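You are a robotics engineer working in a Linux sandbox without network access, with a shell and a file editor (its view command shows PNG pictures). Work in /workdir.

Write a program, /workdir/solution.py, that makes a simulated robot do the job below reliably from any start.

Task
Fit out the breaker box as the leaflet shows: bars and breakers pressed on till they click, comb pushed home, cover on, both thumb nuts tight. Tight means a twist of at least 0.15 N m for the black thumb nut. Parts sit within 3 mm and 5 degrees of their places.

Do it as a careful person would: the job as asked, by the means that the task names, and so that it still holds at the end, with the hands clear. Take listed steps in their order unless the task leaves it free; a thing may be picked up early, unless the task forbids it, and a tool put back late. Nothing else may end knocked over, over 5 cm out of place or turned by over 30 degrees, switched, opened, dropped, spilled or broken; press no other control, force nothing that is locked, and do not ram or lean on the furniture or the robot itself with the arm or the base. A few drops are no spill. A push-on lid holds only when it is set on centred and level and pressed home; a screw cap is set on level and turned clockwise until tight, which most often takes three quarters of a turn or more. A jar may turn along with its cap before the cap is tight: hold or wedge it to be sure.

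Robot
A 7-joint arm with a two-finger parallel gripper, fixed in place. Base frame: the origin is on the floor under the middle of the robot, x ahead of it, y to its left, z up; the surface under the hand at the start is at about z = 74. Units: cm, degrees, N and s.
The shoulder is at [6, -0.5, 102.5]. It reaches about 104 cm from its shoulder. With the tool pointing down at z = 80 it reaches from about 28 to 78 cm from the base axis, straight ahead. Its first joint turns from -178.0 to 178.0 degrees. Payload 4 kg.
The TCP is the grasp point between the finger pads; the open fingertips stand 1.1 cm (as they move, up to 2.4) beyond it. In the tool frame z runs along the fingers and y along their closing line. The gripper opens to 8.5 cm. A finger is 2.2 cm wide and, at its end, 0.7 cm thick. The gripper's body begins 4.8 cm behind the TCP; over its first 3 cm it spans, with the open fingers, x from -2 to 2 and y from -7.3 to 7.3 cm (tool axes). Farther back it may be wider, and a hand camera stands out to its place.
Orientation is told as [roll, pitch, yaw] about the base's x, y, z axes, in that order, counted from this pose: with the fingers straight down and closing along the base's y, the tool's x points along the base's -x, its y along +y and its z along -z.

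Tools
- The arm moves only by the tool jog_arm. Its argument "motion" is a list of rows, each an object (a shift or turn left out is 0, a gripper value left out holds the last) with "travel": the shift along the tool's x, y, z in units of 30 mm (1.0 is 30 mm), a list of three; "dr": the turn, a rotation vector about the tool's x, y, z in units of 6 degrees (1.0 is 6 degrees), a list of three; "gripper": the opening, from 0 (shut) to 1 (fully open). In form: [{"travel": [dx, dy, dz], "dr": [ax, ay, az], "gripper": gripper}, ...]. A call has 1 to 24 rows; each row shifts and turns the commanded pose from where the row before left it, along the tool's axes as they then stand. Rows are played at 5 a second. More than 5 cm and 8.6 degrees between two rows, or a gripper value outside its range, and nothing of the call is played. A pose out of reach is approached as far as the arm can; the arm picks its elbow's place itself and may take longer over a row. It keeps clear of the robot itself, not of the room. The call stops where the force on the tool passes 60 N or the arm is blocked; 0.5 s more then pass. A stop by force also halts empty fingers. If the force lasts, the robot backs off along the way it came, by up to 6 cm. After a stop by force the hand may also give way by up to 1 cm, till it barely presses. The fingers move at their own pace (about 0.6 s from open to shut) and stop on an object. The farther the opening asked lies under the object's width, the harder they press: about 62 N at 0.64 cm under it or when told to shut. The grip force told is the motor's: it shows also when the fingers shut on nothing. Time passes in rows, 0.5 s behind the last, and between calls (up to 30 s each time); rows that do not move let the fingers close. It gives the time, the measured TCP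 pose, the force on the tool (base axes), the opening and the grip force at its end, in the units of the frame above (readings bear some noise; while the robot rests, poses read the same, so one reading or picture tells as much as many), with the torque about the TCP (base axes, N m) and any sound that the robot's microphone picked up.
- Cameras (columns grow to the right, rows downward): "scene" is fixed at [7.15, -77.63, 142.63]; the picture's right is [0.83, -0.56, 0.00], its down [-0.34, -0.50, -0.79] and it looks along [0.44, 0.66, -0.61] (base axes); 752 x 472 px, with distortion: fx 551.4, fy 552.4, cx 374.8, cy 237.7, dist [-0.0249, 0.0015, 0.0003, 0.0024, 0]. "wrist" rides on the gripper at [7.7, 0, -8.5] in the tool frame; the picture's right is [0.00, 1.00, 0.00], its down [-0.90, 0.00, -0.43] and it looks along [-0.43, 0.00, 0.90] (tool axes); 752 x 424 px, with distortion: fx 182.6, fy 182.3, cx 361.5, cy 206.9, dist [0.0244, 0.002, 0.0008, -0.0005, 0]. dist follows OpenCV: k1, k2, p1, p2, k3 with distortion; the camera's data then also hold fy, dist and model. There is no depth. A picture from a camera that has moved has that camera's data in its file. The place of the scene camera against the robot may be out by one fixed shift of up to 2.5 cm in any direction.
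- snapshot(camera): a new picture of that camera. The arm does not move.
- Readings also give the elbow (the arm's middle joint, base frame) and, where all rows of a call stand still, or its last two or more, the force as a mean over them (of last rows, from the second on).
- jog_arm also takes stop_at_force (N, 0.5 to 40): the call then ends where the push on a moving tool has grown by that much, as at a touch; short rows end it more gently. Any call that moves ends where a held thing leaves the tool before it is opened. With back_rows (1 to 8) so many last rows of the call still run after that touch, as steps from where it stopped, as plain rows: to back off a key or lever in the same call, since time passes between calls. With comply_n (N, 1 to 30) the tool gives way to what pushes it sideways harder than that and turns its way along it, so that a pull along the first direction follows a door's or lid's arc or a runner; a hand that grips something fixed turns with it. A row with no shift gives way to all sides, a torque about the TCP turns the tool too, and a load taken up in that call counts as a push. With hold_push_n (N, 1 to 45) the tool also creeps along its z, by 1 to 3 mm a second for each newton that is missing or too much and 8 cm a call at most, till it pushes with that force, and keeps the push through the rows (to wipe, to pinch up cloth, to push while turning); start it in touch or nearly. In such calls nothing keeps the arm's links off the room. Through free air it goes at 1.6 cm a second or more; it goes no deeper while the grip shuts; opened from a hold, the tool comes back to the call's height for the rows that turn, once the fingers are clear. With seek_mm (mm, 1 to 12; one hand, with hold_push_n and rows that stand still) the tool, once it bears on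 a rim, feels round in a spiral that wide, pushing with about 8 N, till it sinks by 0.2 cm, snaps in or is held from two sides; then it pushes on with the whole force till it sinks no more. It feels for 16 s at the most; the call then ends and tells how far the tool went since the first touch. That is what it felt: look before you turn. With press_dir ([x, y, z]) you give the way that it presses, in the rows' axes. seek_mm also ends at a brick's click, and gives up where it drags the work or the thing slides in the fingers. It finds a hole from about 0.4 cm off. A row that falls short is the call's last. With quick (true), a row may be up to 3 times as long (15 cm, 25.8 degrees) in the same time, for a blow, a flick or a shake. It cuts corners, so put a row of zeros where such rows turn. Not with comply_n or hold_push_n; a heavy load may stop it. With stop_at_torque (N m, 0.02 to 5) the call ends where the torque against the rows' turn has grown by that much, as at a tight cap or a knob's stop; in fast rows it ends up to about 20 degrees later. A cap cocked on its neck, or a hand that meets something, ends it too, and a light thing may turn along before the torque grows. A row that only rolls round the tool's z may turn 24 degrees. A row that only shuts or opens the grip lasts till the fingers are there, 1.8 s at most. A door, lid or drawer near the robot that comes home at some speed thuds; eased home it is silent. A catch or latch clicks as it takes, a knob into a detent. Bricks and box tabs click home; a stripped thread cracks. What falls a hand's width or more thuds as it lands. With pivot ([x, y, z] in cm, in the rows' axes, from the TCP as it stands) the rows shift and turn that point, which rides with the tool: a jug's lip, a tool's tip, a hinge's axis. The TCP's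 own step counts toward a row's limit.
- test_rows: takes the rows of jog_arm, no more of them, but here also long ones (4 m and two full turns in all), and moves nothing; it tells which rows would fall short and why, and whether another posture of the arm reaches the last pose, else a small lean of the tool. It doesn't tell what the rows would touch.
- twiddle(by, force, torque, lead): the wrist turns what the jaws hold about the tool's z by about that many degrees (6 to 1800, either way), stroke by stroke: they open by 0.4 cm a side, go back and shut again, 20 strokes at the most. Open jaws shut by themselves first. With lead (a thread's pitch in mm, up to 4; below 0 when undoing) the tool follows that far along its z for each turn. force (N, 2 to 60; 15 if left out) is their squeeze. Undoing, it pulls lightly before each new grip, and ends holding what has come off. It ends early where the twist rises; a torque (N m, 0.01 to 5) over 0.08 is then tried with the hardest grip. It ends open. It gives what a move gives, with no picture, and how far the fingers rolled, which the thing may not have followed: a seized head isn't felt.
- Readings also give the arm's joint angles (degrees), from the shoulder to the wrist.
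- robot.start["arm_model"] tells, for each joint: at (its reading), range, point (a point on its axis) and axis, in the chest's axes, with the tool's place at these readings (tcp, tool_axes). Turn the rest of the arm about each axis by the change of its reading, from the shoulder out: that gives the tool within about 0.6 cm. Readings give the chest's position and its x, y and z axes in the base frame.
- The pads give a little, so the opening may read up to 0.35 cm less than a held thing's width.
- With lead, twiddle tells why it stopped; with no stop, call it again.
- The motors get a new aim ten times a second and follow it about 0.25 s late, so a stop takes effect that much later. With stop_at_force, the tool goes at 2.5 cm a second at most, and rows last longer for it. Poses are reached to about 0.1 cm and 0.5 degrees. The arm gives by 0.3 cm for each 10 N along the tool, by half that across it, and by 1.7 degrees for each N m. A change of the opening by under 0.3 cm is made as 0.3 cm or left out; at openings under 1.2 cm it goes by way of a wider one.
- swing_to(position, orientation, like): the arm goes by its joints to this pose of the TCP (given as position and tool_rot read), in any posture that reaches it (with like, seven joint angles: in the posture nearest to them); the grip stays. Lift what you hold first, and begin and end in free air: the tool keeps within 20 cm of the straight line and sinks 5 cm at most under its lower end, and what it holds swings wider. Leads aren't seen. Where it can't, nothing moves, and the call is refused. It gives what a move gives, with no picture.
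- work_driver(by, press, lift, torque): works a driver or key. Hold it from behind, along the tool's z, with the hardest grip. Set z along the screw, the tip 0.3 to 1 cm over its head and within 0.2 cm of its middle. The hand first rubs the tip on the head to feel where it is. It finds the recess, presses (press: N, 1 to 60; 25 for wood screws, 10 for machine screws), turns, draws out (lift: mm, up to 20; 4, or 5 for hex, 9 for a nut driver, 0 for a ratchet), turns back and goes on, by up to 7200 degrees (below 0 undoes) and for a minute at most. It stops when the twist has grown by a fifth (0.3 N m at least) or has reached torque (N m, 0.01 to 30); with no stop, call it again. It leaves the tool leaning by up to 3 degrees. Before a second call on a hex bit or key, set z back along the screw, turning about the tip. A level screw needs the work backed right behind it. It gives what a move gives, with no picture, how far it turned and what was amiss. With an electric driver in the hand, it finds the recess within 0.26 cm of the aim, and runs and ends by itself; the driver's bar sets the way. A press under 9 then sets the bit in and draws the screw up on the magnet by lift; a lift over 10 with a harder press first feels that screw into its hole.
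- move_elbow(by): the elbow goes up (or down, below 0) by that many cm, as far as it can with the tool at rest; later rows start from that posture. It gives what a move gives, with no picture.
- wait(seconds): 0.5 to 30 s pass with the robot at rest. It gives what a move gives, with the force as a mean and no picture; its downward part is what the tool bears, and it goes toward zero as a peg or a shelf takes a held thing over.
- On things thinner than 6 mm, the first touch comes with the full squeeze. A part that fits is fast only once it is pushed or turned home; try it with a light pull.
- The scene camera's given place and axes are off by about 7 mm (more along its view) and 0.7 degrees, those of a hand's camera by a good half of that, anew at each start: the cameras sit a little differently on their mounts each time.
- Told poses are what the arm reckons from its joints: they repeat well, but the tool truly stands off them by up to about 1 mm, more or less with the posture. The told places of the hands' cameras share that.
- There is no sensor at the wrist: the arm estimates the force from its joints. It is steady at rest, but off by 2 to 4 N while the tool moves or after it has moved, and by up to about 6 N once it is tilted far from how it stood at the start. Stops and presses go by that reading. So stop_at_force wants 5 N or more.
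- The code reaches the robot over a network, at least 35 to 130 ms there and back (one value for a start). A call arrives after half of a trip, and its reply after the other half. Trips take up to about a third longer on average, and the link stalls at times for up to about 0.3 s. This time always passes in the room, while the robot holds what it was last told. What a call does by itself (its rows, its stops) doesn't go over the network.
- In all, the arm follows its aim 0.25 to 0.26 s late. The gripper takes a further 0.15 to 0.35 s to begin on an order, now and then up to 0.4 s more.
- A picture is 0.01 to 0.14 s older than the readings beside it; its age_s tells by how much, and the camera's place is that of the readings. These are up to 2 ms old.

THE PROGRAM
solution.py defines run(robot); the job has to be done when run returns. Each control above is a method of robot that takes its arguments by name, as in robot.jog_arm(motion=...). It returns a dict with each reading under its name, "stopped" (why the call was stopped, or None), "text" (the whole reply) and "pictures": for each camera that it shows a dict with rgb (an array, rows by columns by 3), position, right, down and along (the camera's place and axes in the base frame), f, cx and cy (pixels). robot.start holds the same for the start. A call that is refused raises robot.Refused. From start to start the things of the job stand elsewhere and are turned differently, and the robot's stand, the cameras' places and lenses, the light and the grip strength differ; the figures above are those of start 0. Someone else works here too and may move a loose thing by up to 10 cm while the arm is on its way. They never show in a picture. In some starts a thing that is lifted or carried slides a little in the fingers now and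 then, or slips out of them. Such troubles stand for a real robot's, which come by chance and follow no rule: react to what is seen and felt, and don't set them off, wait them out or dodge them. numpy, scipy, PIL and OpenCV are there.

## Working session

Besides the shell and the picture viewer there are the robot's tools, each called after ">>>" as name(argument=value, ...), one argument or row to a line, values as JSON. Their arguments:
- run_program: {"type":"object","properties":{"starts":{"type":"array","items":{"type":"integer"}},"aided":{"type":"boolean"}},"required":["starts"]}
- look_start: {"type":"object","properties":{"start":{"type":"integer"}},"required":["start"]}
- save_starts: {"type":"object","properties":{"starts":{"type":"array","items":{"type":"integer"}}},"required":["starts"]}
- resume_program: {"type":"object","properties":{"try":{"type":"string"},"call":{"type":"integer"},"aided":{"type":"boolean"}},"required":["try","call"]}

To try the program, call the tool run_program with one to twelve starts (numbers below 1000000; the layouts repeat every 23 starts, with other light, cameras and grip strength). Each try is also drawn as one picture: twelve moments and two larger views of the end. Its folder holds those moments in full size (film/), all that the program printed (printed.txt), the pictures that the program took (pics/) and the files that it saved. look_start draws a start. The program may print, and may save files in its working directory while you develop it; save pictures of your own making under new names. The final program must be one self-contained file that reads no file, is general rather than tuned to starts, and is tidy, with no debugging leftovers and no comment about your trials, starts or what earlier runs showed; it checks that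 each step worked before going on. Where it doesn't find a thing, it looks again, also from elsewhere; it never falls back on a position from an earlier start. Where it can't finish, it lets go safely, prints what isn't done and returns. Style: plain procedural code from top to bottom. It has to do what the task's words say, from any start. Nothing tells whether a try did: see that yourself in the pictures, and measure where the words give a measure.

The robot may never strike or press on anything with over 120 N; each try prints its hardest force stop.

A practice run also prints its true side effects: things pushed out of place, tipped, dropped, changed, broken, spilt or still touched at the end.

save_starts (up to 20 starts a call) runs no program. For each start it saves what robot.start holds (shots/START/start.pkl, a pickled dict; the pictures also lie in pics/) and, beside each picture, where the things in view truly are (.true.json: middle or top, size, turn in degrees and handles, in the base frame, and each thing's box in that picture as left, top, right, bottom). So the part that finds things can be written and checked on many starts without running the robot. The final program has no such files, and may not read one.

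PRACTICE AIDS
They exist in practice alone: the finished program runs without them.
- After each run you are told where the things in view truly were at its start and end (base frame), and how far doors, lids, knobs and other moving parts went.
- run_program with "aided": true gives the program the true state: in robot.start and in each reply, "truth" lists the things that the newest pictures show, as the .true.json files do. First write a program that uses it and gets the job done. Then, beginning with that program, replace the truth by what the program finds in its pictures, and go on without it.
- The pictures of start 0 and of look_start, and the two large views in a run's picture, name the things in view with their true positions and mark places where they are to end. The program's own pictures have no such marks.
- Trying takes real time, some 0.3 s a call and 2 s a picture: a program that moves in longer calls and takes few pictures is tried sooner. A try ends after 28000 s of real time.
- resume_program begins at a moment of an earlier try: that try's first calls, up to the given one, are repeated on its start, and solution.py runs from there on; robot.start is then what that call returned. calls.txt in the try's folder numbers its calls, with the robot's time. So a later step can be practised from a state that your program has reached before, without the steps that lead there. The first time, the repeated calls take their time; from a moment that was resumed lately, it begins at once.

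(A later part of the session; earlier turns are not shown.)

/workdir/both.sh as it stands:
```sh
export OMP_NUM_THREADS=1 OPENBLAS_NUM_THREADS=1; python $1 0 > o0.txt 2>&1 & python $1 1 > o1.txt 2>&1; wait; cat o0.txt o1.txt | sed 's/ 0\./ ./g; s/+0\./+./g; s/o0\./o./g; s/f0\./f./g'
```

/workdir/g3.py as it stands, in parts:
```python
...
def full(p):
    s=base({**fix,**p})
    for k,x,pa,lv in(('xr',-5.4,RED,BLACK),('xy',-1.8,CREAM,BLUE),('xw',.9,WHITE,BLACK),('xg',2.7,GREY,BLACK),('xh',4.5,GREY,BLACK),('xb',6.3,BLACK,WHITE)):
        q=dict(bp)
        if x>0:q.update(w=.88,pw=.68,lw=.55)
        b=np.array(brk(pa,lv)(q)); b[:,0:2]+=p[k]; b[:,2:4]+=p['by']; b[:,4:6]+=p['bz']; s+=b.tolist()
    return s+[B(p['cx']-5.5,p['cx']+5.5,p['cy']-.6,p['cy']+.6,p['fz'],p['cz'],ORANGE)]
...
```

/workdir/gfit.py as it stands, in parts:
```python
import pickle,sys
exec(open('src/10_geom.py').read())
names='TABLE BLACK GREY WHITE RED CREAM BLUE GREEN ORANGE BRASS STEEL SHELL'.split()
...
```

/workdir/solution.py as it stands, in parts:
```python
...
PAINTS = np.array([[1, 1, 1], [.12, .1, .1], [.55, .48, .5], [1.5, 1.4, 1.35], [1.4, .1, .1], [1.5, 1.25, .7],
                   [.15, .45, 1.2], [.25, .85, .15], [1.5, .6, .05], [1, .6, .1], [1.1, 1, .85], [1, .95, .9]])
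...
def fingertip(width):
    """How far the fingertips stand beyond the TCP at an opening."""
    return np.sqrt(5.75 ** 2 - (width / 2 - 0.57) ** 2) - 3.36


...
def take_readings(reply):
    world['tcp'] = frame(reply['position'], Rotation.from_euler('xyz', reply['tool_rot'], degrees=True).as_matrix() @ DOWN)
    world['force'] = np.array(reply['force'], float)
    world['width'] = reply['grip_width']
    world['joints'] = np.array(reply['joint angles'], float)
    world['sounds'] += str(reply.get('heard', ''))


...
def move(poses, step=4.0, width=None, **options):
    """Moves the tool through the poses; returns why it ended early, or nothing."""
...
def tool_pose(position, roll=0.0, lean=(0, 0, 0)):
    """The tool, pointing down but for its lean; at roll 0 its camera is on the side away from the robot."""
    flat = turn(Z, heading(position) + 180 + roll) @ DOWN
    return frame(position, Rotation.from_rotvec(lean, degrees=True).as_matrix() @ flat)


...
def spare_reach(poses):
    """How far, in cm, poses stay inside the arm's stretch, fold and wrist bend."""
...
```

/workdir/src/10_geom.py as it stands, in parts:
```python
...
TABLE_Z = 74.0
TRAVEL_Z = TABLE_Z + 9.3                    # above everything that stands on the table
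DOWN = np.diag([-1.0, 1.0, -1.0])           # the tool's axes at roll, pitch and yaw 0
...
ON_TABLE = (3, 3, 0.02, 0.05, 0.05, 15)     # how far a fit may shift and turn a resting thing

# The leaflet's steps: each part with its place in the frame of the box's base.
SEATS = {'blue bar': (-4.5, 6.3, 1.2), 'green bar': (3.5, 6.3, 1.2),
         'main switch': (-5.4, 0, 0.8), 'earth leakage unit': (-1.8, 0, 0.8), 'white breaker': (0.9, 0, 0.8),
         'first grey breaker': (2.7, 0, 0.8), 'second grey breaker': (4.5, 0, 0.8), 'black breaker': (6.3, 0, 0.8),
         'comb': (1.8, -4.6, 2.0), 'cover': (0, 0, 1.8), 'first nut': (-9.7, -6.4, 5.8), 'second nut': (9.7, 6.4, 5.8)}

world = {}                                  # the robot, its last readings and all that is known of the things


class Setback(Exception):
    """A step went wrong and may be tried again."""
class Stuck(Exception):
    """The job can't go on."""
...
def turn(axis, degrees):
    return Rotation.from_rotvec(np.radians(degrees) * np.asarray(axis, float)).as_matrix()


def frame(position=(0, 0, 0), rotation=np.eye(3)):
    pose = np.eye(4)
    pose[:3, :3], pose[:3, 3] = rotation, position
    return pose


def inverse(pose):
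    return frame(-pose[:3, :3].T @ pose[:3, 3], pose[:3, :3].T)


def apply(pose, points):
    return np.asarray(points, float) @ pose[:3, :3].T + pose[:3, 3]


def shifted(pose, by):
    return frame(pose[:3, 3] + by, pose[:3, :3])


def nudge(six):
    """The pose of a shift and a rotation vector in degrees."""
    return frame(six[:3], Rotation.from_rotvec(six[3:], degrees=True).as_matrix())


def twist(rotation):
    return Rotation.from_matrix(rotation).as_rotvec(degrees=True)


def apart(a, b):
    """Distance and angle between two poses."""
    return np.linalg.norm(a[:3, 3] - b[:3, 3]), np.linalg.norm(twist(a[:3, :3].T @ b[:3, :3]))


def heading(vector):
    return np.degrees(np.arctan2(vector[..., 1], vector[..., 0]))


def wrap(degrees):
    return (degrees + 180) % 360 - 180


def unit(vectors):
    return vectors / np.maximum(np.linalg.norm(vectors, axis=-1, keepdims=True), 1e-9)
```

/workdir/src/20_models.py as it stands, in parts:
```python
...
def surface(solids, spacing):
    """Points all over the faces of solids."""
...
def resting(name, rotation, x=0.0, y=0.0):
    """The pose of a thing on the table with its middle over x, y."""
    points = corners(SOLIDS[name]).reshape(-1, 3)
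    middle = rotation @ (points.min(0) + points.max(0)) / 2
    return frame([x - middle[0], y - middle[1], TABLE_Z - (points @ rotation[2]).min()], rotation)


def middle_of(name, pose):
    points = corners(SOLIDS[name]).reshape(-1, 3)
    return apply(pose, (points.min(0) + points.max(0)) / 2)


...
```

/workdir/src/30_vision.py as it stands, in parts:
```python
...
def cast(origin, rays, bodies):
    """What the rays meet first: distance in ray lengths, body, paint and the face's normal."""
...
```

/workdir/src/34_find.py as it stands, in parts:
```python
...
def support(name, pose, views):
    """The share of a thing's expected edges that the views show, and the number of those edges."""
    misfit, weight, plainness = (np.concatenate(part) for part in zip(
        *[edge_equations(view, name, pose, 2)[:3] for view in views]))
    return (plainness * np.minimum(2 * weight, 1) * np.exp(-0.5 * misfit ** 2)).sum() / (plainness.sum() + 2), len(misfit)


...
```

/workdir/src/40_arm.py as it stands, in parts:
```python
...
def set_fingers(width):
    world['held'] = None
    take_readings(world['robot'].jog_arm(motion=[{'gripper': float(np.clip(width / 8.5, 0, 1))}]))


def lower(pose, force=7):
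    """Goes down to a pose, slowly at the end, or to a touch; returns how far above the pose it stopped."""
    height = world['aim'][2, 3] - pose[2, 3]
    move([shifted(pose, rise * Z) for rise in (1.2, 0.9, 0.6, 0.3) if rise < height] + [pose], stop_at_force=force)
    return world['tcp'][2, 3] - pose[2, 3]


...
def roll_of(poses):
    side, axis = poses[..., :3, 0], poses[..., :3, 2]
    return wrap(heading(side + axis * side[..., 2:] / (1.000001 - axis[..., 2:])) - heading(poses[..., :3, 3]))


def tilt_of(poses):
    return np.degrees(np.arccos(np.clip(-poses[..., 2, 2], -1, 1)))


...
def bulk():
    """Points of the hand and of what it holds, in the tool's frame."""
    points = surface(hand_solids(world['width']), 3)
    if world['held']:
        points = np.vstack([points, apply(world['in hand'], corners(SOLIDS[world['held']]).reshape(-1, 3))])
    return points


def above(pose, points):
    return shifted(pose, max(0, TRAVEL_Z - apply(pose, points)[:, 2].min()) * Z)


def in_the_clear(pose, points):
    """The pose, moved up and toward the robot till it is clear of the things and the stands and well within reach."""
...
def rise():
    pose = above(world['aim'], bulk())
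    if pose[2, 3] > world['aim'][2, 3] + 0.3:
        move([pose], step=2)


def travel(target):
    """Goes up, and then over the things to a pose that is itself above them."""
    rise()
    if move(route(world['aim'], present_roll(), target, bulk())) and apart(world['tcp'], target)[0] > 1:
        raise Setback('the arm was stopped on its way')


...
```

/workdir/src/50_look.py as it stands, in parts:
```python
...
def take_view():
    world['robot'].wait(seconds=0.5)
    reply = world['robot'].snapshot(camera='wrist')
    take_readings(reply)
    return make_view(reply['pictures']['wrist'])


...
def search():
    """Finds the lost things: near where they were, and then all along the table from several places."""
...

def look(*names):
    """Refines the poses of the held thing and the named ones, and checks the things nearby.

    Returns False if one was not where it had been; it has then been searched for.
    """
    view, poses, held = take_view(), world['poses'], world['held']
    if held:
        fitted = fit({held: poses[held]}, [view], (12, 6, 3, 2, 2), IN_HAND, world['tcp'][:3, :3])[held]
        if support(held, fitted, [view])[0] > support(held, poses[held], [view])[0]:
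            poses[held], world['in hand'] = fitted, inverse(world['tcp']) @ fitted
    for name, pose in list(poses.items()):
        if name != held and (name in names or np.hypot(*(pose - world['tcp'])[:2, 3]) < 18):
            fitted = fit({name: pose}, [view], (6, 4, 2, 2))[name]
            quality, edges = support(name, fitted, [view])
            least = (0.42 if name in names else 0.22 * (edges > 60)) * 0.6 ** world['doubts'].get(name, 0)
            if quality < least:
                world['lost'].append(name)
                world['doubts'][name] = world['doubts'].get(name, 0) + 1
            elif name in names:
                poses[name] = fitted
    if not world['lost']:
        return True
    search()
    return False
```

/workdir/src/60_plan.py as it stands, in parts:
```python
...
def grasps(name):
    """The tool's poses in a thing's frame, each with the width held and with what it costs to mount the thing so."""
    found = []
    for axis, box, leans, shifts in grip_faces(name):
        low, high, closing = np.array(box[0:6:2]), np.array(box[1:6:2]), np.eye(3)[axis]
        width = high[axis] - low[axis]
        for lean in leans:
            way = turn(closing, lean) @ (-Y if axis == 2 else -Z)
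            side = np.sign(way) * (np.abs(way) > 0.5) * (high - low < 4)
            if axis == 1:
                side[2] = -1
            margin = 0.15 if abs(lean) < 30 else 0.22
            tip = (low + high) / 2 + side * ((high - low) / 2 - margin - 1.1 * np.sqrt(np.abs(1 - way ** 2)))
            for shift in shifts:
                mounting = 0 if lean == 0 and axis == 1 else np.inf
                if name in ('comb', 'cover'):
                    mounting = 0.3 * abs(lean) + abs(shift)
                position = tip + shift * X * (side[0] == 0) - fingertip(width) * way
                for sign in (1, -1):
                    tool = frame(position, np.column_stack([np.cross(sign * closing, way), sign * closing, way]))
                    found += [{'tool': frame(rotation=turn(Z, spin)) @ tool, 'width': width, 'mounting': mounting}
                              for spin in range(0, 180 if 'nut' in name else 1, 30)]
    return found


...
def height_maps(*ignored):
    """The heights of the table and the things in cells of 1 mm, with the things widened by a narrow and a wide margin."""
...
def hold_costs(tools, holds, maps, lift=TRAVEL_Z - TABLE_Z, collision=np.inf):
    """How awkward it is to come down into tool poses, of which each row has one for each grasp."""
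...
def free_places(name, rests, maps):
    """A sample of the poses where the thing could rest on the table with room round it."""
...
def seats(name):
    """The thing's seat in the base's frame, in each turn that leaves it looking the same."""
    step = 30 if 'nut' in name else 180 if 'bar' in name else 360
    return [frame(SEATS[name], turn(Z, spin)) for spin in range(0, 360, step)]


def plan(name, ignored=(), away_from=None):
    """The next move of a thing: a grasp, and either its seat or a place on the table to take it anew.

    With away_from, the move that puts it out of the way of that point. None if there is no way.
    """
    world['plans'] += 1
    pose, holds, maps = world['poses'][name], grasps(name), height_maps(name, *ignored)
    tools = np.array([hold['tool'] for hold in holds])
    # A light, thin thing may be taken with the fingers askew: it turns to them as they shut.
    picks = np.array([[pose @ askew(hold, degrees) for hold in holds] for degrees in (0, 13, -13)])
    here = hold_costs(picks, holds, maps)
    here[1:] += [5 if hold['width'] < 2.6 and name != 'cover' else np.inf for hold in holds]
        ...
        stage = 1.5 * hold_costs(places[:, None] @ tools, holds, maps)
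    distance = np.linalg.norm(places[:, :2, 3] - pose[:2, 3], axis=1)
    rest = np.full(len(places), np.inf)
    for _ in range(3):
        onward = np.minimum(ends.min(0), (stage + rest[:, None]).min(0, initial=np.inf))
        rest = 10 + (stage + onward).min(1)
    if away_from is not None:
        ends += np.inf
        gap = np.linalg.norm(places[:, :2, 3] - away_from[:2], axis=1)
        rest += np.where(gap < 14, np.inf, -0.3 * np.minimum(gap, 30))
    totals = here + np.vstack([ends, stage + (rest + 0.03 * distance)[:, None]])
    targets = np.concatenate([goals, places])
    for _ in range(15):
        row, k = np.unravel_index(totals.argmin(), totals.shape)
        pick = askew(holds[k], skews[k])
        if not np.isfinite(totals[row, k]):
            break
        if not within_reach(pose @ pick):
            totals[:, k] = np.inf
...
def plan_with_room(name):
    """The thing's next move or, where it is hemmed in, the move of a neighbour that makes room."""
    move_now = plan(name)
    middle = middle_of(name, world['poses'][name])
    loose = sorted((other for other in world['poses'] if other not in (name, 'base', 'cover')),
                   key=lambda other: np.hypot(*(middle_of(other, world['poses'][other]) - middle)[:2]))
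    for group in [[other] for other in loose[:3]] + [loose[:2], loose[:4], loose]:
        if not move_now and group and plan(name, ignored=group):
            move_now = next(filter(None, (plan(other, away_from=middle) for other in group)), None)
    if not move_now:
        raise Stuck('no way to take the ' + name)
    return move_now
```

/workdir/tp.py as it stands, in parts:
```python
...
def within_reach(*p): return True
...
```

```bash
cd /workdir; df -h . | tail -1; ls runs/021_start24 runs/021_start24/pics | head -14; head -5 runs/021_start24/calls.txt
python - <<'E'
s=open('src/10_geom.py').read()
s=s.replace("""
# The leaflet's steps""","""IN_HAND = (0.3, 0.05, 0.3, 2, 4, 1)         # the same for a held thing, in the tool's axes

# The leaflet's steps""")
s=s.replace("""
world = {}""","""EASIEST_FIRST = ('base', 'cover', 'comb', 'main switch', 'earth leakage unit', 'blue bar', 'green bar', 'first nut',
                 'second nut', 'white breaker', 'black breaker', 'first grey breaker', 'second grey breaker')

world = {}""")
open('src/10_geom.py','w').write(s)
s=open('src/60_plan.py').read()
s=s.replace("""        gap = np.linalg.norm(places[:, :2, 3] - away_from[:2], axis=1)
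        rest += np.where(gap < 14, np.inf, -0.3 * np.minimum(gap, 30))
""","""        gap = np.linalg.norm(places[:, :2, 3] - middle_of(away_from, world['poses'][away_from])[:2], axis=1)
        rest += np.where(gap < (22 if away_from == 'base' else 14), np.inf, -0.3 * np.minimum(gap, 30))
""").replace("out of the way of that point","out of the way of that other thing").replace("away_from=middle","away_from=name")
open('src/60_plan.py','w').write(s)
E
cat > src/70_work.py <<'E'


# ---------------------------------------------------------------- taking and setting down

def grip(step):
    """Looks at a thing from close by and grips it as planned; False if the plan no longer suits its place."""
    name, poses = step['name'], world['poses']
    planned, opening = poses[name], min(step['width'] + 1.2, 8.5)
    tool = planned @ step['pick']
    lean = unit(np.cross(-Z, tool[:3, 2])) * min(tilt_of(tool), 20)
    outlook = tool_pose(tool[:3, 3], roll_of(tool), lean)
    set_fingers(opening)
    travel(in_the_clear(outlook @ frame((tool[2, 3] - TRAVEL_Z - 2) * Z), bulk()))
    if not look(name) or np.any(np.array(apart(planned, poses[name])) > (0.6, 6)):
        return False
    tool = poses[name] @ step['pick']
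    travel(above(tool, bulk()))
    short = lower(tool)
    if short < 0.3:
        set_fingers(0)
        if abs(world['width'] - step['width']) < 0.4:
            sunk = step['tool'][:3, :3].T @ poses[name][2, :3] * (world['tcp'][2, 3] - tool[2, 3])
            world.update({'held': name, 'held width': world['width'], 'in hand': inverse(step['tool'] @ frame(sunk * [1, 0, 1]))})
            return True
    if name == 'cover' and world['width'] < 0.5:
        poses[name] = poses[name] @ frame(rotation=turn(Z, 180))
    else:
        world['lost'].append(name)
    set_fingers(opening)
    raise Setback('the fingers missed the ' + name)


def release(spare):
    set_fingers(min(world['held width'] + spare, 8.5))
    rise()


def put_down(place):
    name = world['held']
    travel(above(place @ inverse(world['in hand']), bulk()))
    if not look() or lower(shifted(place, -0.1 * Z) @ inverse(world['in hand']), 5) > 0.6:
        raise Setback('the place for the ' + name + ' was not free')
    release(1.2)
    world['poses'][name], world['doubts'][name] = place, 0


def put_aside():
    """Sets what the hand holds down on a free piece of the table."""
    name, hold = world['held'], {'tool': inverse(world['in hand']), 'width': world['held width']}
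    world['plans'] += 1
    maps = height_maps(name)
    places = free_places(name, RESTS[name], maps)
    tools = places @ hold['tool']
    costs = hold_costs(tools[:, None], [hold], maps, collision=50)[:, 0]
    costs += 0.05 * np.linalg.norm(tools[:, :2, 3] - world['tcp'][:2, 3], axis=1)
    for row in np.argsort(costs)[:15]:
        if np.isfinite(costs[row]) and within_reach(tools[row]):
            return put_down(places[row])
    raise Stuck('no room to set the ' + name + ' down')


def base_shift():
    """How far the base has to come toward the robot for the upright hand to reach all the seats."""
    points = apply(world['poses']['base'], [(x, y, 12) for x, y, _ in SEATS.values()])
    pulls = np.arange(0, 14, 0.25)
    spare = np.array([spare_reach(np.array([tool_pose(point - pull * X) for point in points])).min() for pull in pulls])
    return 0 if spare[0] > 1.3 else pulls[np.minimum(spare, 2).argmax()]


def pull_base(distance):
    """Slides the base toward the robot by its rail or, first, takes a thing out of its way."""
    poses = world['poses']
    for name in [name for name in poses if name != 'base']:
        points = apply(poses[name], surface(MODELS[name], 1))[:, None] + np.linspace(0, distance + 0.4, 15)[:, None] * X
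        if (np.abs(apply(inverse(poses['base']), points)[..., :2]) < (11.3, 8.3)).all(-1).any():
            step = plan(name, away_from='base')
            if not step:
                raise Stuck('the base is out of reach and the ' + name + ' is in its way')
            if grip(step):
                put_down(step['place'])
            return
    holds = grasps('base')
    tools = np.array([[shifted(poses['base'], -pull * X) @ hold['tool'] for hold in holds] for pull in (0, distance)])
    hold = holds[hold_costs(tools, holds, height_maps('base'), collision=50).sum(0).argmin()]
    if grip(dict(hold, name='base', pick=hold['tool'])):
        move([shifted(world['aim'], -distance * X)], stop_at_force=25)
        pose = poses['base']
        release(1.2)
        poses['base'] = resting('base', turn(Z, heading(pose[:3, 0])), *pose[:2, 3])


# ---------------------------------------------------------------- mounting

def seat_tool(seat, offset):
    """The tool's pose that has the held part at an offset, in the base's axes, from its seat."""
    return world['poses']['base'] @ shifted(seat, offset) @ inverse(world['in hand'])


def line_up(seat, offset):
    """Brings the held part to an offset from its seat, looking at it and the base from above and from there."""
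    for _ in range(4):
        travel(above(seat_tool(seat, offset), bulk()))
        if look('base'):
            move([above(seat_tool(seat, offset), bulk())])
            if lower(seat_tool(seat, offset)) > 0.4:
                raise Setback('something stands over the seat')
            if look('base'):
                move([seat_tool(seat, offset)])
                return
    raise Setback('the base keeps moving')


def rub(offsets):
    """Moves the tool by small offsets along the base's x and y and back, as it presses down lightly."""
    axes, start = world['poses']['base'][:3, :2], shifted(world['aim'], -0.25 * Z)
    move([start] + [shifted(start, axes @ offset) for offset in offsets] + [start], step=0.1)


def press_till_click():
    for goal in (18, 30, 40, 47, 52, 54):
        if 'snap' not in world['sounds'] and world['force'][2] < goal - 2:
            move([shifted(world['aim'], (world['force'][2] - goal) / 23 * Z)], step=0.25)
    move([shifted(world['aim'], max(world['force'][2] - 4, 0) / 23 * Z)], step=0.5)
    return 'snap' in world['sounds']


def press_on(name, seat):
    """Presses a bar or a breaker on till it clicks. A breaker goes down clear of its neighbour and of the comb's shelf."""
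    bar = 'bar' in name
    lead_in = np.array([0, 0, 1.5] if bar else [0.4, 0.15, 1.7])
    line_up(seat, lead_in)
    world['sounds'] = ''
    for miss in np.array([(0, 0, 0), (0.25, 0, 0), (-0.25, 0, 0)] if bar else [(0, 0, 0), (0.1, 0.12, 0), (0.1, -0.12, 0), (0.25, 0.2, 0)]):
        move([seat_tool(seat, lead_in + miss)], step=0.5)
        if bar or lower(seat_tool(seat, lead_in + miss - 0.85 * Z)) < 0.2:
            move([seat_tool(seat, miss + 0.75 * Z)], step=0.2)
            if lower(seat_tool(seat, miss - 0.4 * Z), 6) < 0.85:
                if bar:
                    rub([(0.15, 0), (-0.15, 0)])
                if press_till_click():
                    return release(0.7)
        move([shifted(world['aim'], Z)], step=0.5)
    raise Setback('the ' + name + ' did not click')


def push_comb(seat):
    """Sets the comb on its shelf and pushes it home with the fingers' sides or, for lack of room, a finger's back."""
    poses = world['poses']
    line_up(seat, (0, -1.65, 0.9))
    if lower(seat_tool(seat, (0, -1.65, -0.1)), 5) > 0.5:
        raise Setback('the comb did not reach its shelf')
    release(0.7)
    poses['comb'] = poses['base'] @ shifted(seat, -1.65 * Y)
    holds = [{'width': width, 'face': face, 'tool': frame([1.8, -7.3 - face, 2.3 + fingertip(width)], turn(Z, yaw) @ DOWN)}
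             for yaw, width, face in ((90, 4, 1.1), (270, 4, 1.1), (0, 0, 0.95), (180, 0, 0.95))]
    tools = np.array([[poses['base'] @ hold['tool'] for hold in holds]])
    hold = holds[(hold_costs(tools, holds, height_maps('comb'), collision=30)[0] + [0, 0, 12, 12]).argmin()]
    set_fingers(hold['width'])
    for force in (9, 14, 19):
        start = poses['base'] @ hold['tool']
        travel(above(start, bulk()))
        if lower(start) < 0.3:
            move([poses['base'] @ shifted(hold['tool'], 2.7 * Y)], step=0.2, stop_at_force=force)
            move([start], step=1)
        rise()
        if not look('base', 'comb'):
            break
        off = inverse(poses['base'] @ seat) @ poses['comb']
        if abs(off[0, 3]) < 0.25 and off[1, 3] > -0.15 and abs(heading(off[:3, 0])) < 2:
            return
    raise Setback('the comb did not go home')


def cover_height(x, y):
    """Touches the cover's top with the shut fingers; returns how far it is over its seat there."""
    yaw = heading((inverse(world['poses']['base']) @ world['aim'] @ frame(rotation=DOWN))[:3, 0])
    tool = world['poses']['base'] @ frame([x, y, 5.5 + fingertip(0)], turn(Z, yaw) @ DOWN)
    travel(above(tool, bulk()))
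    return lower(tool, 6) - 0.3


def set_cover(seat):
    """Lets the cover down over the breakers and studs, and rubs it home where it stands proud."""
    line_up(seat, (0, 0, 2.9))
    for x, y in ((0, 0), (0, -0.12), (0, 0.12), (0.2, 0), (-0.2, 0), (0.2, -0.2), (-0.2, -0.2), (0.2, 0.2), (-0.2, 0.2)):
        move([seat_tool(seat, (x, y, 2.5))], step=0.5)
        if lower(seat_tool(seat, (x, y, 0.45)), 6) < 0.3:
            break
        move([shifted(world['aim'], Z)], step=0.5)
    else:
        raise Setback('the cover did not go over the studs')
    release(0.4)
    world['poses']['cover'] = world['poses']['base'] @ seat
    set_fingers(0)
    for wide in (0.2, 0.3, 0.4):
        proud = False
        for y in (-5.5, 6.3):
            if cover_height(0, y) > 0.1:
                proud = True
                rub([(0, -wide), (wide, 0), (0, wide), (-wide, 0)])
            rise()
        if not proud:
            return
    print('The cover may stand a little proud.')


def screw_on(name, seat):
    """Sets a thumb nut on its stud and turns it till it is tight."""
    line_up(seat, (0, 0, 2.3))
    for x, y in ((0, 0), (0.15, 0), (-0.15, 0), (0, 0.15), (0, -0.15), (0.2, 0.2), (-0.2, -0.2), (0.2, -0.2), (-0.2, 0.2)):
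        move([seat_tool(seat, (x, y, 2.2))], step=0.5)
        if lower(seat_tool(seat, (x, y, 0.3)), 5) < 0.8:
            break
        move([shifted(world['aim'], 0.5 * Z)], step=0.5)
    else:
        raise Setback('the ' + name + ' did not go on its stud')
    world['held'] = None
    for _ in range(4):
        reply = world['robot'].twiddle(by=1080, lead=1, torque=0.3)
        take_readings(reply)
        world['aim'] = world['tcp']
        if 'torque asked for' in str(reply['stopped']):
            return release(1.2)
    raise Stuck('the ' + name + ' does not get tight')


def fit_part(name):
    """Takes a part, by way of the table where it must be turned or taken anew, and mounts it."""
    for _ in range(16):
        try:
            rise()
            search()
            if world['held']:
                put_aside()
            if base_shift() and len(SOLIDS['base']) == len(MODELS['base']):
                pull_base(base_shift())
                continue
            step = plan_with_room(name)
            if not grip(step):
                continue
            if step['seat'] is None:
                put_down(step['place'])
                continue
            if name == 'comb':
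                push_comb(step['seat'])
            elif name == 'cover':
                set_cover(step['seat'])
            elif 'nut' in name:
                screw_on(name, step['seat'])
            else:
                press_on(name, step['seat'])
            SOLIDS['base'] = np.vstack([SOLIDS['base'], MODELS[name] + np.r_[np.repeat(SEATS[name], 2), 0, 0]])
            del world['poses'][name]
            return
        except Setback as setback:
            print('Trying again:', setback)
    raise Stuck('too many setbacks with the ' + name)


def start_up(robot):
    SOLIDS.update(MODELS)
    joints = np.array(robot.start['arm_model']['point'] + [robot.start['arm_model']['tcp']])
    world.clear()
    world.update({'robot': robot, 'held': None, 'sounds': '', 'poses': {}, 'lost': [], 'doubts': {}, 'plans': 0,
                  'mount': np.eye(4), 'table colour': np.full(3, 130.0), 'front': 36, 'foot': 84, 'middle stand': 0,
                  'links': np.linalg.norm(np.diff(joints[1::2], axis=0), axis=1),
                  'shoulder': np.array([joints[0, 0], 0, robot.start['chest position'][2] + joints[1, 2]])})
    take_readings(robot.start)
    world['aim'] = world['tcp']


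def let_go():
    """Leaves the hand empty and clear of the things."""
    rise()
    if world['held']:
        put_aside()
    travel(in_the_clear(tool_pose(world['tcp'][:3, 3] * [1, 1, 0] + (TABLE_Z + 25) * Z), bulk()))


def run(robot):
    start_up(robot)
    to_do = list(SEATS)
    try:
        survey()
        while to_do:
            fit_part(to_do[0])
            del to_do[0]
    except (Stuck, Setback, robot.Refused) as reason:
        print('Stopped:', reason)
        print('Not done:', ', '.join(to_do))
    try:
        let_go()
    except (Stuck, Setback, robot.Refused) as reason:
        print('The hand is not clear:', reason)
E
cat > dev_log.py <<'E'


# ======== development logging (never part of the final file)
import pickle as _pk, time as _time, traceback as _tb
_L = open('log.txt', 'w'); _S = {'calls': 0, 't': 0, 'pics': 0, 'looks': [], 'truth': [], 'states': {}}
def _log(*a): print(f"{_S['calls']:4d} {_S['t']:5.0f}", *a, file=_L, flush=True)
def _r(v, n=2): return ' '.join(f"{x:.{n}f}" for x in np.ravel(v))
def _six(p): return _r(p[:3, 3]) + ' /' + _r(twist(p[:3, :3]), 1)
class _Robot:
    def __init__(s, r): s.r = r; s.start = r.start; s.Refused = r.Refused
    def __getattr__(s, k):
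        def call(**kw):
            rep = getattr(s.r, k)(**kw); _S['calls'] += 1; _S['t'] = rep.get('time_s', _S['t'])
            if k == 'snapshot': _S['pics'] += 1; _S['truth'] = rep.get('truth', []); _S['pic'] = rep['pictures']['wrist']
            if k == 'twiddle': _log('twiddle', kw, rep['stopped'], rep.get('fingers rolled'), rep.get('strokes'), rep['position'], rep['tool_rot'], rep['ft_torque'])
            if k == 'test_rows' and 'would fall short' in rep: _log('short', len(kw['motion']), str(rep['would fall short'])[:150])
            if k == 'jog_arm' and (rep['stopped'] and 'changed by as much' not in rep['stopped'] or any('out of reach' in q for q in rep)): _log('STOP', rep['stopped'], [(q, rep[q]) for q in rep if 'out of reach' in q], rep['position'], rep['joint angles'], rep['force'])
            if rep.get('heard'): _log('heard', rep['heard'], 'F', rep['force'])
            return rep
        return call
_TN = {'base': 'base', 'cover': 'cover', 'comb': 'comb', 'blue bar': 'blue', 'green bar': 'green', 'main switch': 'red', 'earth leakage unit': 'leak', 'white breaker': 'white', 'black breaker': 'black b'}
def _true(name, pose):
    key = _TN.get(name) or ('nut' if 'nut' in name else 'grey'); c = middle_of(name, pose) if name != 'base' else apply(pose, [0, 0, 3.8])
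    ts = [t for t in _S['truth'] if key in t['name']]
    if not ts: return ''
    t = min(ts, key=lambda t: np.linalg.norm(c - t['centre']))
    return f"err[{_r(c - t['centre'])}" + (f" {wrap(2 * (heading(pose[:3, 0]) - t['yaw'])) / 2:.0f}" if 'nut' not in name and abs(pose[2, 0]) < .5 else '') + ']'
def _wrap(name, after, before=None):
    f = globals()[name]
    def g(*a, **k):
        b = before(*a, **k) if before else None
        out = f(*a, **k); after(out, b, *a, **k); return out
    globals()[name] = g
def _state(): return {k: (dict(v) if isinstance(v, dict) else list(v) if isinstance(v, list) else v) for k, v in world.items() if k != 'robot'}
def _view_after(view, b):
    _S['looks'].append(dict(world=_state(), base=SOLIDS['base'], pic={k: v for k, v in _S['pic'].items() if k != 'rgb'}, png=cv2.imencode('.webp', _S['pic']['rgb'][:320], [cv2.IMWRITE_WEBP_QUALITY, 101])[1], truth=_S['truth'], call=_S['calls'], asked=_S.pop('asked', None))); _S['view'] = view
_wrap('take_view', _view_after)
def _look_before(*names): _S['asked'] = names; return len(_S['looks'])
def _look_after(ok, i, *names):
    old = _S['looks'][i]['world']; out = []
    if ok:
        for n in ([old['held']] if old['held'] else []) + list(names):
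            d = inverse(old['tcp']) @ world['poses'][n] @ inverse(old['poses'][n]) @ old['tcp']; p = inverse(old['poses'][n]) @ world['poses'][n]
            q, e = support(n, world['poses'][n], [_S['view']]); out.append(f"{n}{'*' if n == old['held'] else ''} q{q:.2f}/{e} d[{_six(p)}] {_true(n, world['poses'][n])}")
    _log(f'look#{i}', ok, ' | '.join(out))
_wrap('look', _look_after, _look_before)
_wrap('find', lambda out, b, name, *a: _log('find', name, f'q{out[0]:.2f}', _r(middle_of(name, out[1]), 1) + ' up ' + _r(out[1][2, :3], 0) + f' yaw {heading(out[1][:3, 0]):.0f}' if out[1] is not None else ''))
_wrap('search', lambda *a: None, lambda: world['lost'] and _log('SEARCH', world['lost']))
_wrap('survey', lambda *a: _log('survey', _r([world['front'], world['foot']], 1), 'mount', _six(world['mount'])))
_wrap('lower', lambda out, b, pose, force=7: _log(f'lower {out:.2f} F', _r(world['force'], 0), 'xy', _r((world['tcp'] - pose)[:2, 3])))
_wrap('rub', lambda *a: _log('rub z', _r(world['tcp'][2, 3] - a[1]), 'F', _r(world['force'], 0)), lambda o: world['tcp'][2, 3])
_wrap('press_till_click', lambda out, b: _log('press', out, 'sank', _r(b - world['tcp'][2, 3]), 'F', _r(world['force'], 0), 'at', _six(inverse(world['poses']['base']) @ world['poses'][world['held']]) if world['held'] else ''), lambda: world['tcp'][2, 3])
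_wrap('set_fingers', lambda out, b, w: w == 0 and _log('shut', world['width']))
def _grip_before(s):
    a = world['poses'][s['name']] @ s['pick']; b = s['place'] @ s['tool'] if 'place' in s else a
    _log(f"GRIP {s['name']} w{s['width']:.1f} at {_r(a[:3, 3], 0)} t{tilt_of(a):.0f} r{roll_of(a):.0f} > {'seat' if s.get('seat') is not None else _r(b[:3, 3], 0)} t{tilt_of(b):.0f} r{roll_of(b):.0f}")
_wrap('grip', lambda *a: None, _grip_before)
def _part_before(name): _S['states'][name] = (_S['calls'], _state(), SOLIDS['base']); _log('=====', name)
_wrap('fit_part', lambda *a: None, _part_before)
_print = print
def print(*a, **k):
    if 'file' in k: return _print(*a, **k)
    _log('PRINT', *a); _print(*a)
_run = run
def run(robot):
    global survey, SEATS
    t0 = _time.time()
    try:
        if _RESUME:
            def survey():
                aim = _RESUME[1]['aim']; world.update(_RESUME[1]); SOLIDS['base'] = _RESUME[2]; _S['calls'] = _RESUME[0]
            part = fit_part
            globals()['fit_part'] = lambda name: part(name) if name in world['poses'] else None
        if _UNTIL:
            part2 = fit_part; names = list(SEATS)
            globals()['fit_part'] = lambda name: part2(name) if names.index(name) <= names.index(_UNTIL) else None
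        _run(_Robot(robot))
    except Exception:
        _log(_tb.format_exc()); _print(_tb.format_exc()[-400:])
    finally:
        _log('END real', round(_time.time() - t0), 'cpu', round(_time.process_time()))
        _pk.dump({'looks': _S['looks'], 'states': _S['states']}, open('looks.pkl', 'wb'))
E
cat > build.py <<'E'
"""build.py [final] [until=NAME] [resume=RUN:NAME]"""
import sys,glob,pickle,base64,zlib
a=dict((x.split('=')+[''])[:2] for x in sys.argv[1:])
s=''.join(open(f).read() for f in sorted(glob.glob('src/*.py')))
if 'final' not in a:
    s+=open('dev_log.py').read()+f"_UNTIL = {a.get('until')!r}\n_RESUME = None\n"
    if 'resume' in a:
        r,n=a['resume'].split(':'); st=pickle.load(open(f'runs/{r}/looks.pkl','rb'))['states'][n]; print('resume at call',st[0])
        s+=f"import base64 as _b, zlib as _z\n_RESUME = _pk.loads(_z.decompress(_b.b64decode({base64.b64encode(zlib.compress(pickle.dumps(st)))!r})))\n"
open('solution.py','w').write(s); compile(s,'solution.py','exec')
E
cat > fake.py <<'E'
"""A kinematic stand-in that replays a survey's finds; only to catch plain errors."""
import pickle,sys,os
src=open('solution.py').read(); os.makedirs('/tmp/fk',exist_ok=True); w=pickle.load(open(f'runs/021_start{sys.argv[1]}/found.pkl','rb')); L=pickle.load(open(f'runs/021_start{sys.argv[1]}/views.pkl','rb')); st=pickle.load(open('shots/0/start.pkl','rb')); os.chdir('/tmp/fk')
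exec(compile(src,'/workdir/solution.py','exec'))
class R:
    class Refused(Exception): pass
    def __init__(s):
        s.start=st; s.p=frame(st['position'],DOWN); s.w=8.5; s.t=0; s.P=dict(w['poses']); s.held=None; s.tw=0
    def rep(s,**k):
        if s.held: s.P[s.held[0]]=s.p@s.held[1]
        return dict(dict(stopped=None,time_s=s.t,position=s.p[:3,3].tolist(),tool_rot=Rotation.from_matrix(s.p[:3,:3]@DOWN).as_euler('xyz',degrees=True).tolist(),force=[0,0,0],ft_torque=[0,0,0],grip_width=s.w,**{'joint angles':[0,0,0,0,0,0,float(roll_of(s.p))]}),**k)
    def jog_arm(s,motion,**k):
        assert 1<=len(motion)<=24; fr=sys._getframe; heard={}
        names=[]; f=fr()
        while f: names.append(f); f=f.f_back
        for r in motion:
            t=3*np.array(r.get('travel',[0,0,0])); d=6*np.array(r.get('dr',[0,0,0])); assert np.linalg.norm(t)<=5 and np.linalg.norm(d)<=8.6
            s.p=s.p@nudge(np.r_[t,d]); s.t+=.2 if 'stop_at_force' not in k else max(.2,np.linalg.norm(t)/2.5)
            if spare_reach(s.p)<0: _log('FAKE out of reach',s.p[:3,3])
            if 'gripper' in r:
                s.w=8.5*r['gripper']; g=[f for f in names if f.f_code.co_name=='grip' and 'step' in f.f_locals]
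                if s.held: n=s.held[0]; s.P[n]=world['poses'][n]
                s.held=None
                if s.w==0 and g: q=g[0].f_locals['step']; s.w=q['width']; s.held=(q['name'],inverse(q['tool']))
        if any(f.f_code.co_name=='press_till_click' for f in names):
            heard={'heard':'snap'}; n=s.held and s.held[0]
            if n: s.P[n]=s.P['base']@frame(SEATS[n]); s.held=None
        if any(f.f_code.co_name=='push_comb' for f in names) and k.get('stop_at_force')==9: s.P['comb']=world['poses']['comb']=s.P['base']@frame(SEATS['comb'])
        s.t+=.5; return s.rep(**heard)
    def wait(s,seconds): s.t+=seconds; return s.rep()
    def test_rows(s,motion): assert len(motion)<=24,len(motion); return {}
    def twiddle(s,**k): s.tw+=1; s.held=None; return s.rep(stopped=None if s.tw%2 else 'rose to the torque asked for')
    def snapshot(s,camera):
        d=dict(L[0]); c=inverse(d['tcp'])@frame(d['position'],np.column_stack([d['right'],d['down'],d['along']])); c=s.p@c
        d.update(position=c[:3,3],right=c[:3,0],down=c[:3,1],along=c[:3,2]); v,u=np.mgrid[0:320,0:752]
        x,y=(u-d['cx'])/d['f'],(v-d['cy'])/d['fy']; x0,y0=x,y
        for i in range(6): r2=x*x+y*y; g=1+d['dist'][0]*r2+d['dist'][1]*r2*r2; x,y=(x0-2*d['dist'][2]*x*y-d['dist'][3]*(r2+2*x*x))/g,(y0-d['dist'][2]*(r2+2*y*y)-2*d['dist'][3]*x*y)/g
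        rays=np.stack([x,y,x*0+1],-1).reshape(-1,3)@c[:3,:3].T; out=[]
        for part in np.array_split(rays,12):
            dep,own,paint,nor=cast(c[:3,3],part,[(MODELS[n],p) for n,p in s.P.items()]); col=PAINTS[paint]*(.7+.3*nor[:,2:]); gx=c[0,3]+part[:,0]*(74-c[2,3])/np.minimum(part[:,2],-1e-3)
            col[(own<0)&(gx<w['xe'])]=[.6,.4,.2]; col[(own<0)&(gx>w['xf'])]=[1.5,1.35,1.1]; out.append(col)
        im=np.zeros((424,752,3),np.uint8); im[:320]=cv2.GaussianBlur((np.vstack(out).reshape(320,752,3)*150).clip(0,255).astype(np.float32),(0,0),.7); d['rgb']=im
        return s.rep(pictures={'wrist':d})
run(R())
E
python build.py && export OMP_NUM_THREADS=1 OPENBLAS_NUM_THREADS=1 && time python fake.py 43; cut -c1-200 /tmp/fk/log.txt | grep -v lower | head -70
```

```text
/dev/vda        252G  2.2G   80G   3% /
runs/021_start24:
calls.txt
film
film.png
found.pkl
pics
printed.txt
solution.py
views.pkl

runs/021_start24/pics:
000_scene.json
000_scene.png
000_wrist.json
1 1.3 s jog_arm
2 6.4 s jog_arm
3 6.5 s snapshot
4 8.9 s jog_arm
5 9.0 s snapshot
  11    13 find base q0.86 73.4 -14.0 77.8 up -0 0 1 yaw -90
  24    28 SEARCH ['blue bar', 'green bar', 'main switch', 'earth leakage unit', 'white breaker', 'first grey breaker', 'second grey breaker', 'black breaker', 'comb', 'cover', 'first nut', 'second nu
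  45    42 find cover q0.94 70.8 -47.4 76.9 up -0 0 1 yaw 95
  45    42 find comb q0.95 65.4 25.0 74.8 up 0 0 1 yaw 7
  45    42 find main switch q0.93 76.9 2.4 77.6 up -0 0 1 yaw -93
  45    42 find earth leakage unit q0.94 76.9 11.2 77.6 up -0 -0 1 yaw -116
  45    42 find blue bar q0.94 66.6 32.7 74.7 up -0 1 -0 yaw 99
  45    42 find green bar q0.92 74.0 21.8 74.7 up 0 1 0 yaw 95
  45    42 find first nut q0.83 62.2 -27.9 74.7 up -0 0 1 yaw 0
  45    42 find second nut q0.81 69.4 -29.6 74.7 up 0 0 1 yaw 0
  45    42 find white breaker q0.87 65.9 12.8 77.6 up 0 -0 1 yaw -101
  45    42 find black breaker q0.84 65.1 6.1 77.6 up -0 0 1 yaw -96
  45    42 find first grey breaker q0.93 66.7 2.1 77.6 up -0 -0 1 yaw -96
  45    42 find second grey breaker q0.94 64.8 18.1 77.6 up 0 0 1 yaw -75
  45    42 survey 57.6 82.2 mount 0.00 0.02 -0.02 /0.0 -0.0 -0.0
  45    42 ===== blue bar
  45    42 GRIP base w3.5 at 73 -14 77 t0 r101 > 73 -14 77 t0 r101
  49    48 look#14 True base q0.87/501 d[0.00 0.00 0.01 /0.0 0.0 0.0] 
  52    53 shut 3.5
  57    59 GRIP blue bar w5.6 at 66 33 76 t0 r-17 > 65 33 76 t0 r-102
  61    64 look#15 True blue bar q0.86/54 d[0.01 -0.00 0.02 /0.0 0.0 -0.0] 
  64    70 shut 5.6
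  68    75 look#16 True blue bar* q0.96/97 d[0.00 -0.17 -0.17 /0.7 0.0 -0.0] 
  73    82 GRIP blue bar w5.6 at 66 31 76 t35 r80 > 63 37 76 t55 r105
  78    89 look#17 True blue bar q0.94/51 d[0.02 -0.00 0.01 /0.0 0.0 -0.0] 
  81    95 shut 5.6
  85   101 look#18 True blue bar* q0.96/59 d[-0.00 -0.11 0.00 /1.3 -0.0 0.0] 
  90   108 GRIP blue bar w1.4 at 64 36 77 t0 r16 > seat t0 r-82
  94   113 look#19 True blue bar q0.92/78 d[0.01 -0.00 -0.00 /-0.0 0.0 0.2] 
  97   119 shut 1.4
 102   128 look#20 True blue bar* q0.93/51 d[0.01 0.00 0.01 /-0.2 -0.5 -0.1]  | base q0.92/406 d[0.00 -0.01 0.01 /-0.0 0.0 -0.0] 
 106   132 look#21 True blue bar* q0.90/51 d[0.02 -0.01 0.04 /-0.0 -0.0 -0.0]  | base q0.91/572 d[-0.01 0.00 0.00 /-0.0 0.0 0.0] 
 111   139 rub z -0.25 F 0 0 0
 112   140 heard snap F [0, 0, 0]
 113   141 heard snap F [0, 0, 0]
 113   141 press True sank 0.78 F 0 0 0 at -4.50 6.30 -0.23 /0.0 0.0 -0.0
 115   143 ===== green bar
 117   143 GRIP green bar w5.6 at 73 22 76 t15 r-12 > 66 30 76 t15 r95
 121   149 look#22 True green bar q0.92/24 d[0.00 -0.00 0.03 /0.0 0.0 -0.0] 
 124   155 shut 5.6
 128   160 look#23 True green bar* q0.94/62 d[-0.01 0.03 -0.02 /1.4 -0.0 0.0] 
 133   167 GRIP green bar w5.6 at 65 32 76 t40 r94 > 65 31 76 t50 r-41
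 137   170 look#24 True green bar q0.88/49 d[-0.00 -0.00 0.08 /0.0 0.0 -0.0] 
 140   176 shut 5.6
 144   183 look#25 True green bar* q0.94/72 d[0.00 0.01 -0.08 /0.4 0.0 -0.0] 
 149   190 GRIP green bar w1.4 at 67 31 77 t0 r50 > seat t0 r-76
 154   195 look#26 True green bar q0.94/78 d[0.01 -0.00 -0.00 /-0.0 0.0 0.2] 
 157   201 shut 1.4
 162   211 look#27 True green bar* q0.90/50 d[-0.02 0.00 -0.08 /-0.1 -0.9 0.0]  | base q0.88/260 d[0.00 -0.00 -0.00 /-0.0 0.0 -0.0] 
 166   216 look#28 True green bar* q0.85/50 d[0.03 -0.00 0.05 /-0.1 -0.1 -0.1]  | base q0.89/375 d[-0.01 -0.00 -0.00 /-0.0 -0.0 0.0] 
 171   222 rub z -0.25 F 0 0 0
 172   224 heard snap F [0, 0, 0]
 173   224 heard snap F [0, 0, 0]
 173   224 press True sank 0.78 F 0 0 0 at 3.50 6.30 -0.23 /-0.0 0.0 -0.0
 175   227 ===== main switch
 177   227 GRIP main switch w3.6 at 76 2 82 t15 r-4 > 64 33 82 t15 r-72
 181   230 look#29 True main switch q0.92/103 d[0.00 -0.01 -0.00 /-0.0 0.0 -0.0] 
 184   234 shut 3.56
 188   239 look#30 True main switch* q0.94/97 d[0.01 -0.03 -0.05 /-0.2 -0.1 0.0] 
 193   245 GRIP main switch w4.5 at 64 32 81 t0 r18 > seat t0 r98
 197   250 look#31 True main switch q0.91/156 d[-0.00 0.01 -0.01 /-0.0 -0.0 0.1] 
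 200   254 shut 4.5
 204   259 look#32 True main switch* q0.94/122 d[0.04 0.00 0.01 /0.0 -0.3 0.1]  | base q0.62/175 d[-0.45 0.01 0.00 /0.0 0.0 0.1] 
 208   263 look#33 True main switch* q0.95/121 d[-0.00 0.00 -0.00 /-0.0 0.0 -0.0]  | base q0.91/414 d[0.47 -0.01 0.01 /0.0 0.0 -0.1] 
 214   270 heard snap F [0, 0, 0]
 215   270 heard snap F [0, 0, 0]
 215   270 press True sank 0.78 F 0 0 0 at -5.40 0.00 -0.38 /-0.0 -0.0 -0.0
 217   272 ===== earth leakage unit
 219   272 GRIP earth leakage unit w3.6 at 76 11 82 t15 r-35 > 65 31 82 t15 r-41
 223   278 look#34 True earth leakage unit q0.85/102 d[-0.00 -0.03 -0.00 /0.0 0.0 0.2] 
real	1m36.211s
user	1m32.292s
sys	0m3.222s
```

```bash
cd /workdir; cut -c1-170 /tmp/fk/log.txt | grep -v "lower\|heard\|shut" | tail -32; python - <<'E'
s=open('src/50_look.py').read()
old=s[s.index("def look(*names)"):s.index("            least = (0.42")]
new='''def follow(name, view):
    """A thing's pose, fitted close to where it is thought to be unless it fits clearly better farther off."""
    start, held = {name: world['poses'][name]}, name == world['held']
    axes = world['tcp'][:3, :3] if held else np.eye(3)
    near = fit(start, [view], (2.5, 2, 2), FIRM_IN_HAND if held else ON_TABLE, axes)[name]
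    far = fit(start, [view], (12, 6, 3, 2, 2) if held else (7, 4, 2, 2), LOOSE_IN_HAND if held else ON_TABLE, axes)[name]
    options = [(pose, *support(name, pose, [view])) for pose in (near, far)]
    return options[int(options[1][1] > options[0][1] + 0.06)]


def look(*names):
    """Refines the poses of the held thing and the named ones, and checks the things nearby.

    Returns False if one was not where it had been; it has then been searched for.
    """
    view, poses, held = take_view(), world['poses'], world['held']
    if held:
        poses[held] = follow(held, view)[0]
        world['in hand'] = inverse(world['tcp']) @ poses[held]
    for name, pose in list(poses.items()):
        if name != held and (name in names or np.hypot(*(pose - world['tcp'])[:2, 3]) < 18):
            fitted, quality, edges = follow(name, view)
'''
s=s.replace(old,new)
open('src/50_look.py','w').write(s)
s=open('src/10_geom.py').read()
s=s.replace("IN_HAND = (0.3, 0.05, 0.3, 2, 4, 1)         # the same for a held thing, in the tool's axes","""FIRM_IN_HAND = (0.03, 0.03, 0.02, 0.2, 0.3, 0.3)    # the same, in the tool's axes, for a held thing
LOOSE_IN_HAND = (0.4, 0.05, 0.4, 2, 5, 1)           # and for one that has slid in the fingers""")
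open('src/10_geom.py','w').write(s)
E
python build.py until="green bar"
```

```text
 390   430 look#61 True black breaker* q0.87/50 d[0.00 0.00 0.00 /0.0 0.0 0.0]  | base q0.93/649 d[0.01 0.00 -0.00 /0.0 0.0 0.0] 
 397   437 press True sank 0.78 F 0 0 0 at 6.30 -0.00 -0.38 /0.0 -0.0 0.0
 399   439 ===== comb
 401   439 GRIP comb w1.2 at 66 25 77 t0 r-14 > seat t0 r-75
 406   445 look#62 True comb q0.93/78 d[0.00 -0.02 -0.00 /-0.0 -0.0 0.1] 
 413   457 look#63 True comb* q0.93/53 d[0.01 -0.00 0.02 /0.1 -0.1 0.0]  | base q0.90/398 d[-0.02 -0.01 -0.00 /-0.0 -0.0 0.1] 
 417   461 look#64 True comb* q0.93/57 d[0.00 0.00 0.00 /0.0 0.0 0.0]  | base q0.90/430 d[-0.00 0.00 0.00 /0.0 -0.0 -0.0] 
 429   479 look#65 True base q0.92/755 d[0.00 0.00 0.00 /-0.0 -0.0 -0.0]  | comb q0.94/36 d[0.00 0.00 0.00 /-0.0 0.0 0.0] 
 429   479 ===== cover
 431   479 GRIP cover w1.4 at 67 -46 81 t15 r-50 > seat t15 r103
 435   484 look#66 True cover q0.89/396 d[0.01 -0.00 0.00 /0.0 -0.0 -0.0] 
 442   495 look#67 True cover* q0.93/414 d[0.01 -0.01 0.03 /-0.1 0.0 -0.0]  | base q0.93/181 d[0.01 0.00 -0.00 /-0.0 0.0 0.0] 
 446   499 look#68 True cover* q0.93/414 d[0.00 0.00 0.00 /0.0 -0.0 0.0]  | base q0.91/127 d[0.00 0.00 -0.00 /-0.0 0.0 -0.0] 
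 458   513 ===== first nut
 460   513 GRIP first nut w2.5 at 62 -28 77 t0 r-66 > seat t0 r34
 464   520 look#69 True first nut q0.78/23 d[-0.03 0.01 -0.00 /0.0 -0.0 0.0] 
 471   531 look#70 True first nut* q0.85/22 d[0.00 0.12 -0.11 /0.3 -0.0 0.0]  | base q0.50/741 d[0.01 0.12 0.11 /0.1 0.1 -0.2] 
 475   533 look#71 True first nut* q0.85/23 d[0.00 0.02 -0.02 /0.3 -0.0 -0.0]  | base q0.63/715 d[-0.02 -0.00 0.12 /0.1 0.1 0.2] 
 479   536 twiddle {'by': 1080, 'lead': 1, 'torque': 0.3} None None None [59.474480299505764, -4.314773152222591, 83.08205077954581] [0.0019824882402317678, 0.88981415897
 480   536 twiddle {'by': 1080, 'lead': 1, 'torque': 0.3} rose to the torque asked for None None [59.474480299505764, -4.314773152222591, 83.08205077954581] [0.0019824882
 482   538 ===== second nut
 484   538 GRIP second nut w2.5 at 69 -30 77 t0 r-67 > seat t0 r48
 488   543 SEARCH ['second nut']
 497   549 find second nut q0.82 62.2 -27.9 74.7 up -0 0 1 yaw 0
 497   549 look#72 False 
 499   549 GRIP second nut w2.5 at 62 -28 77 t0 r-66 > seat t0 r48
 503   554 look#76 True second nut q0.80/23 d[-0.04 0.01 -0.00 /0.0 -0.0 0.0] 
 510   565 look#77 True second nut* q0.86/24 d[-0.00 0.14 -0.16 /0.1 -0.0 -0.0]  | base q0.65/689 d[-0.09 -0.10 0.13 /0.0 0.1 -0.1] 
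 514   568 look#78 True second nut* q0.85/22 d[-0.00 0.03 -0.04 /0.3 -0.0 -0.0]  | base q0.71/716 d[0.10 0.03 0.09 /-0.0 0.0 0.0] 
 518   571 twiddle {'by': 1080, 'lead': 1, 'torque': 0.3} None None None [72.27368338592423, -23.694270438828397, 83.34044929486942] [-0.06114766091205171, 0.818238032478
 519   571 twiddle {'by': 1080, 'lead': 1, 'torque': 0.3} rose to the torque asked for None None [72.27368338592423, -23.694270438828397, 83.34044929486942] [-0.061147660
 522   574 END real 96 cpu 95
```

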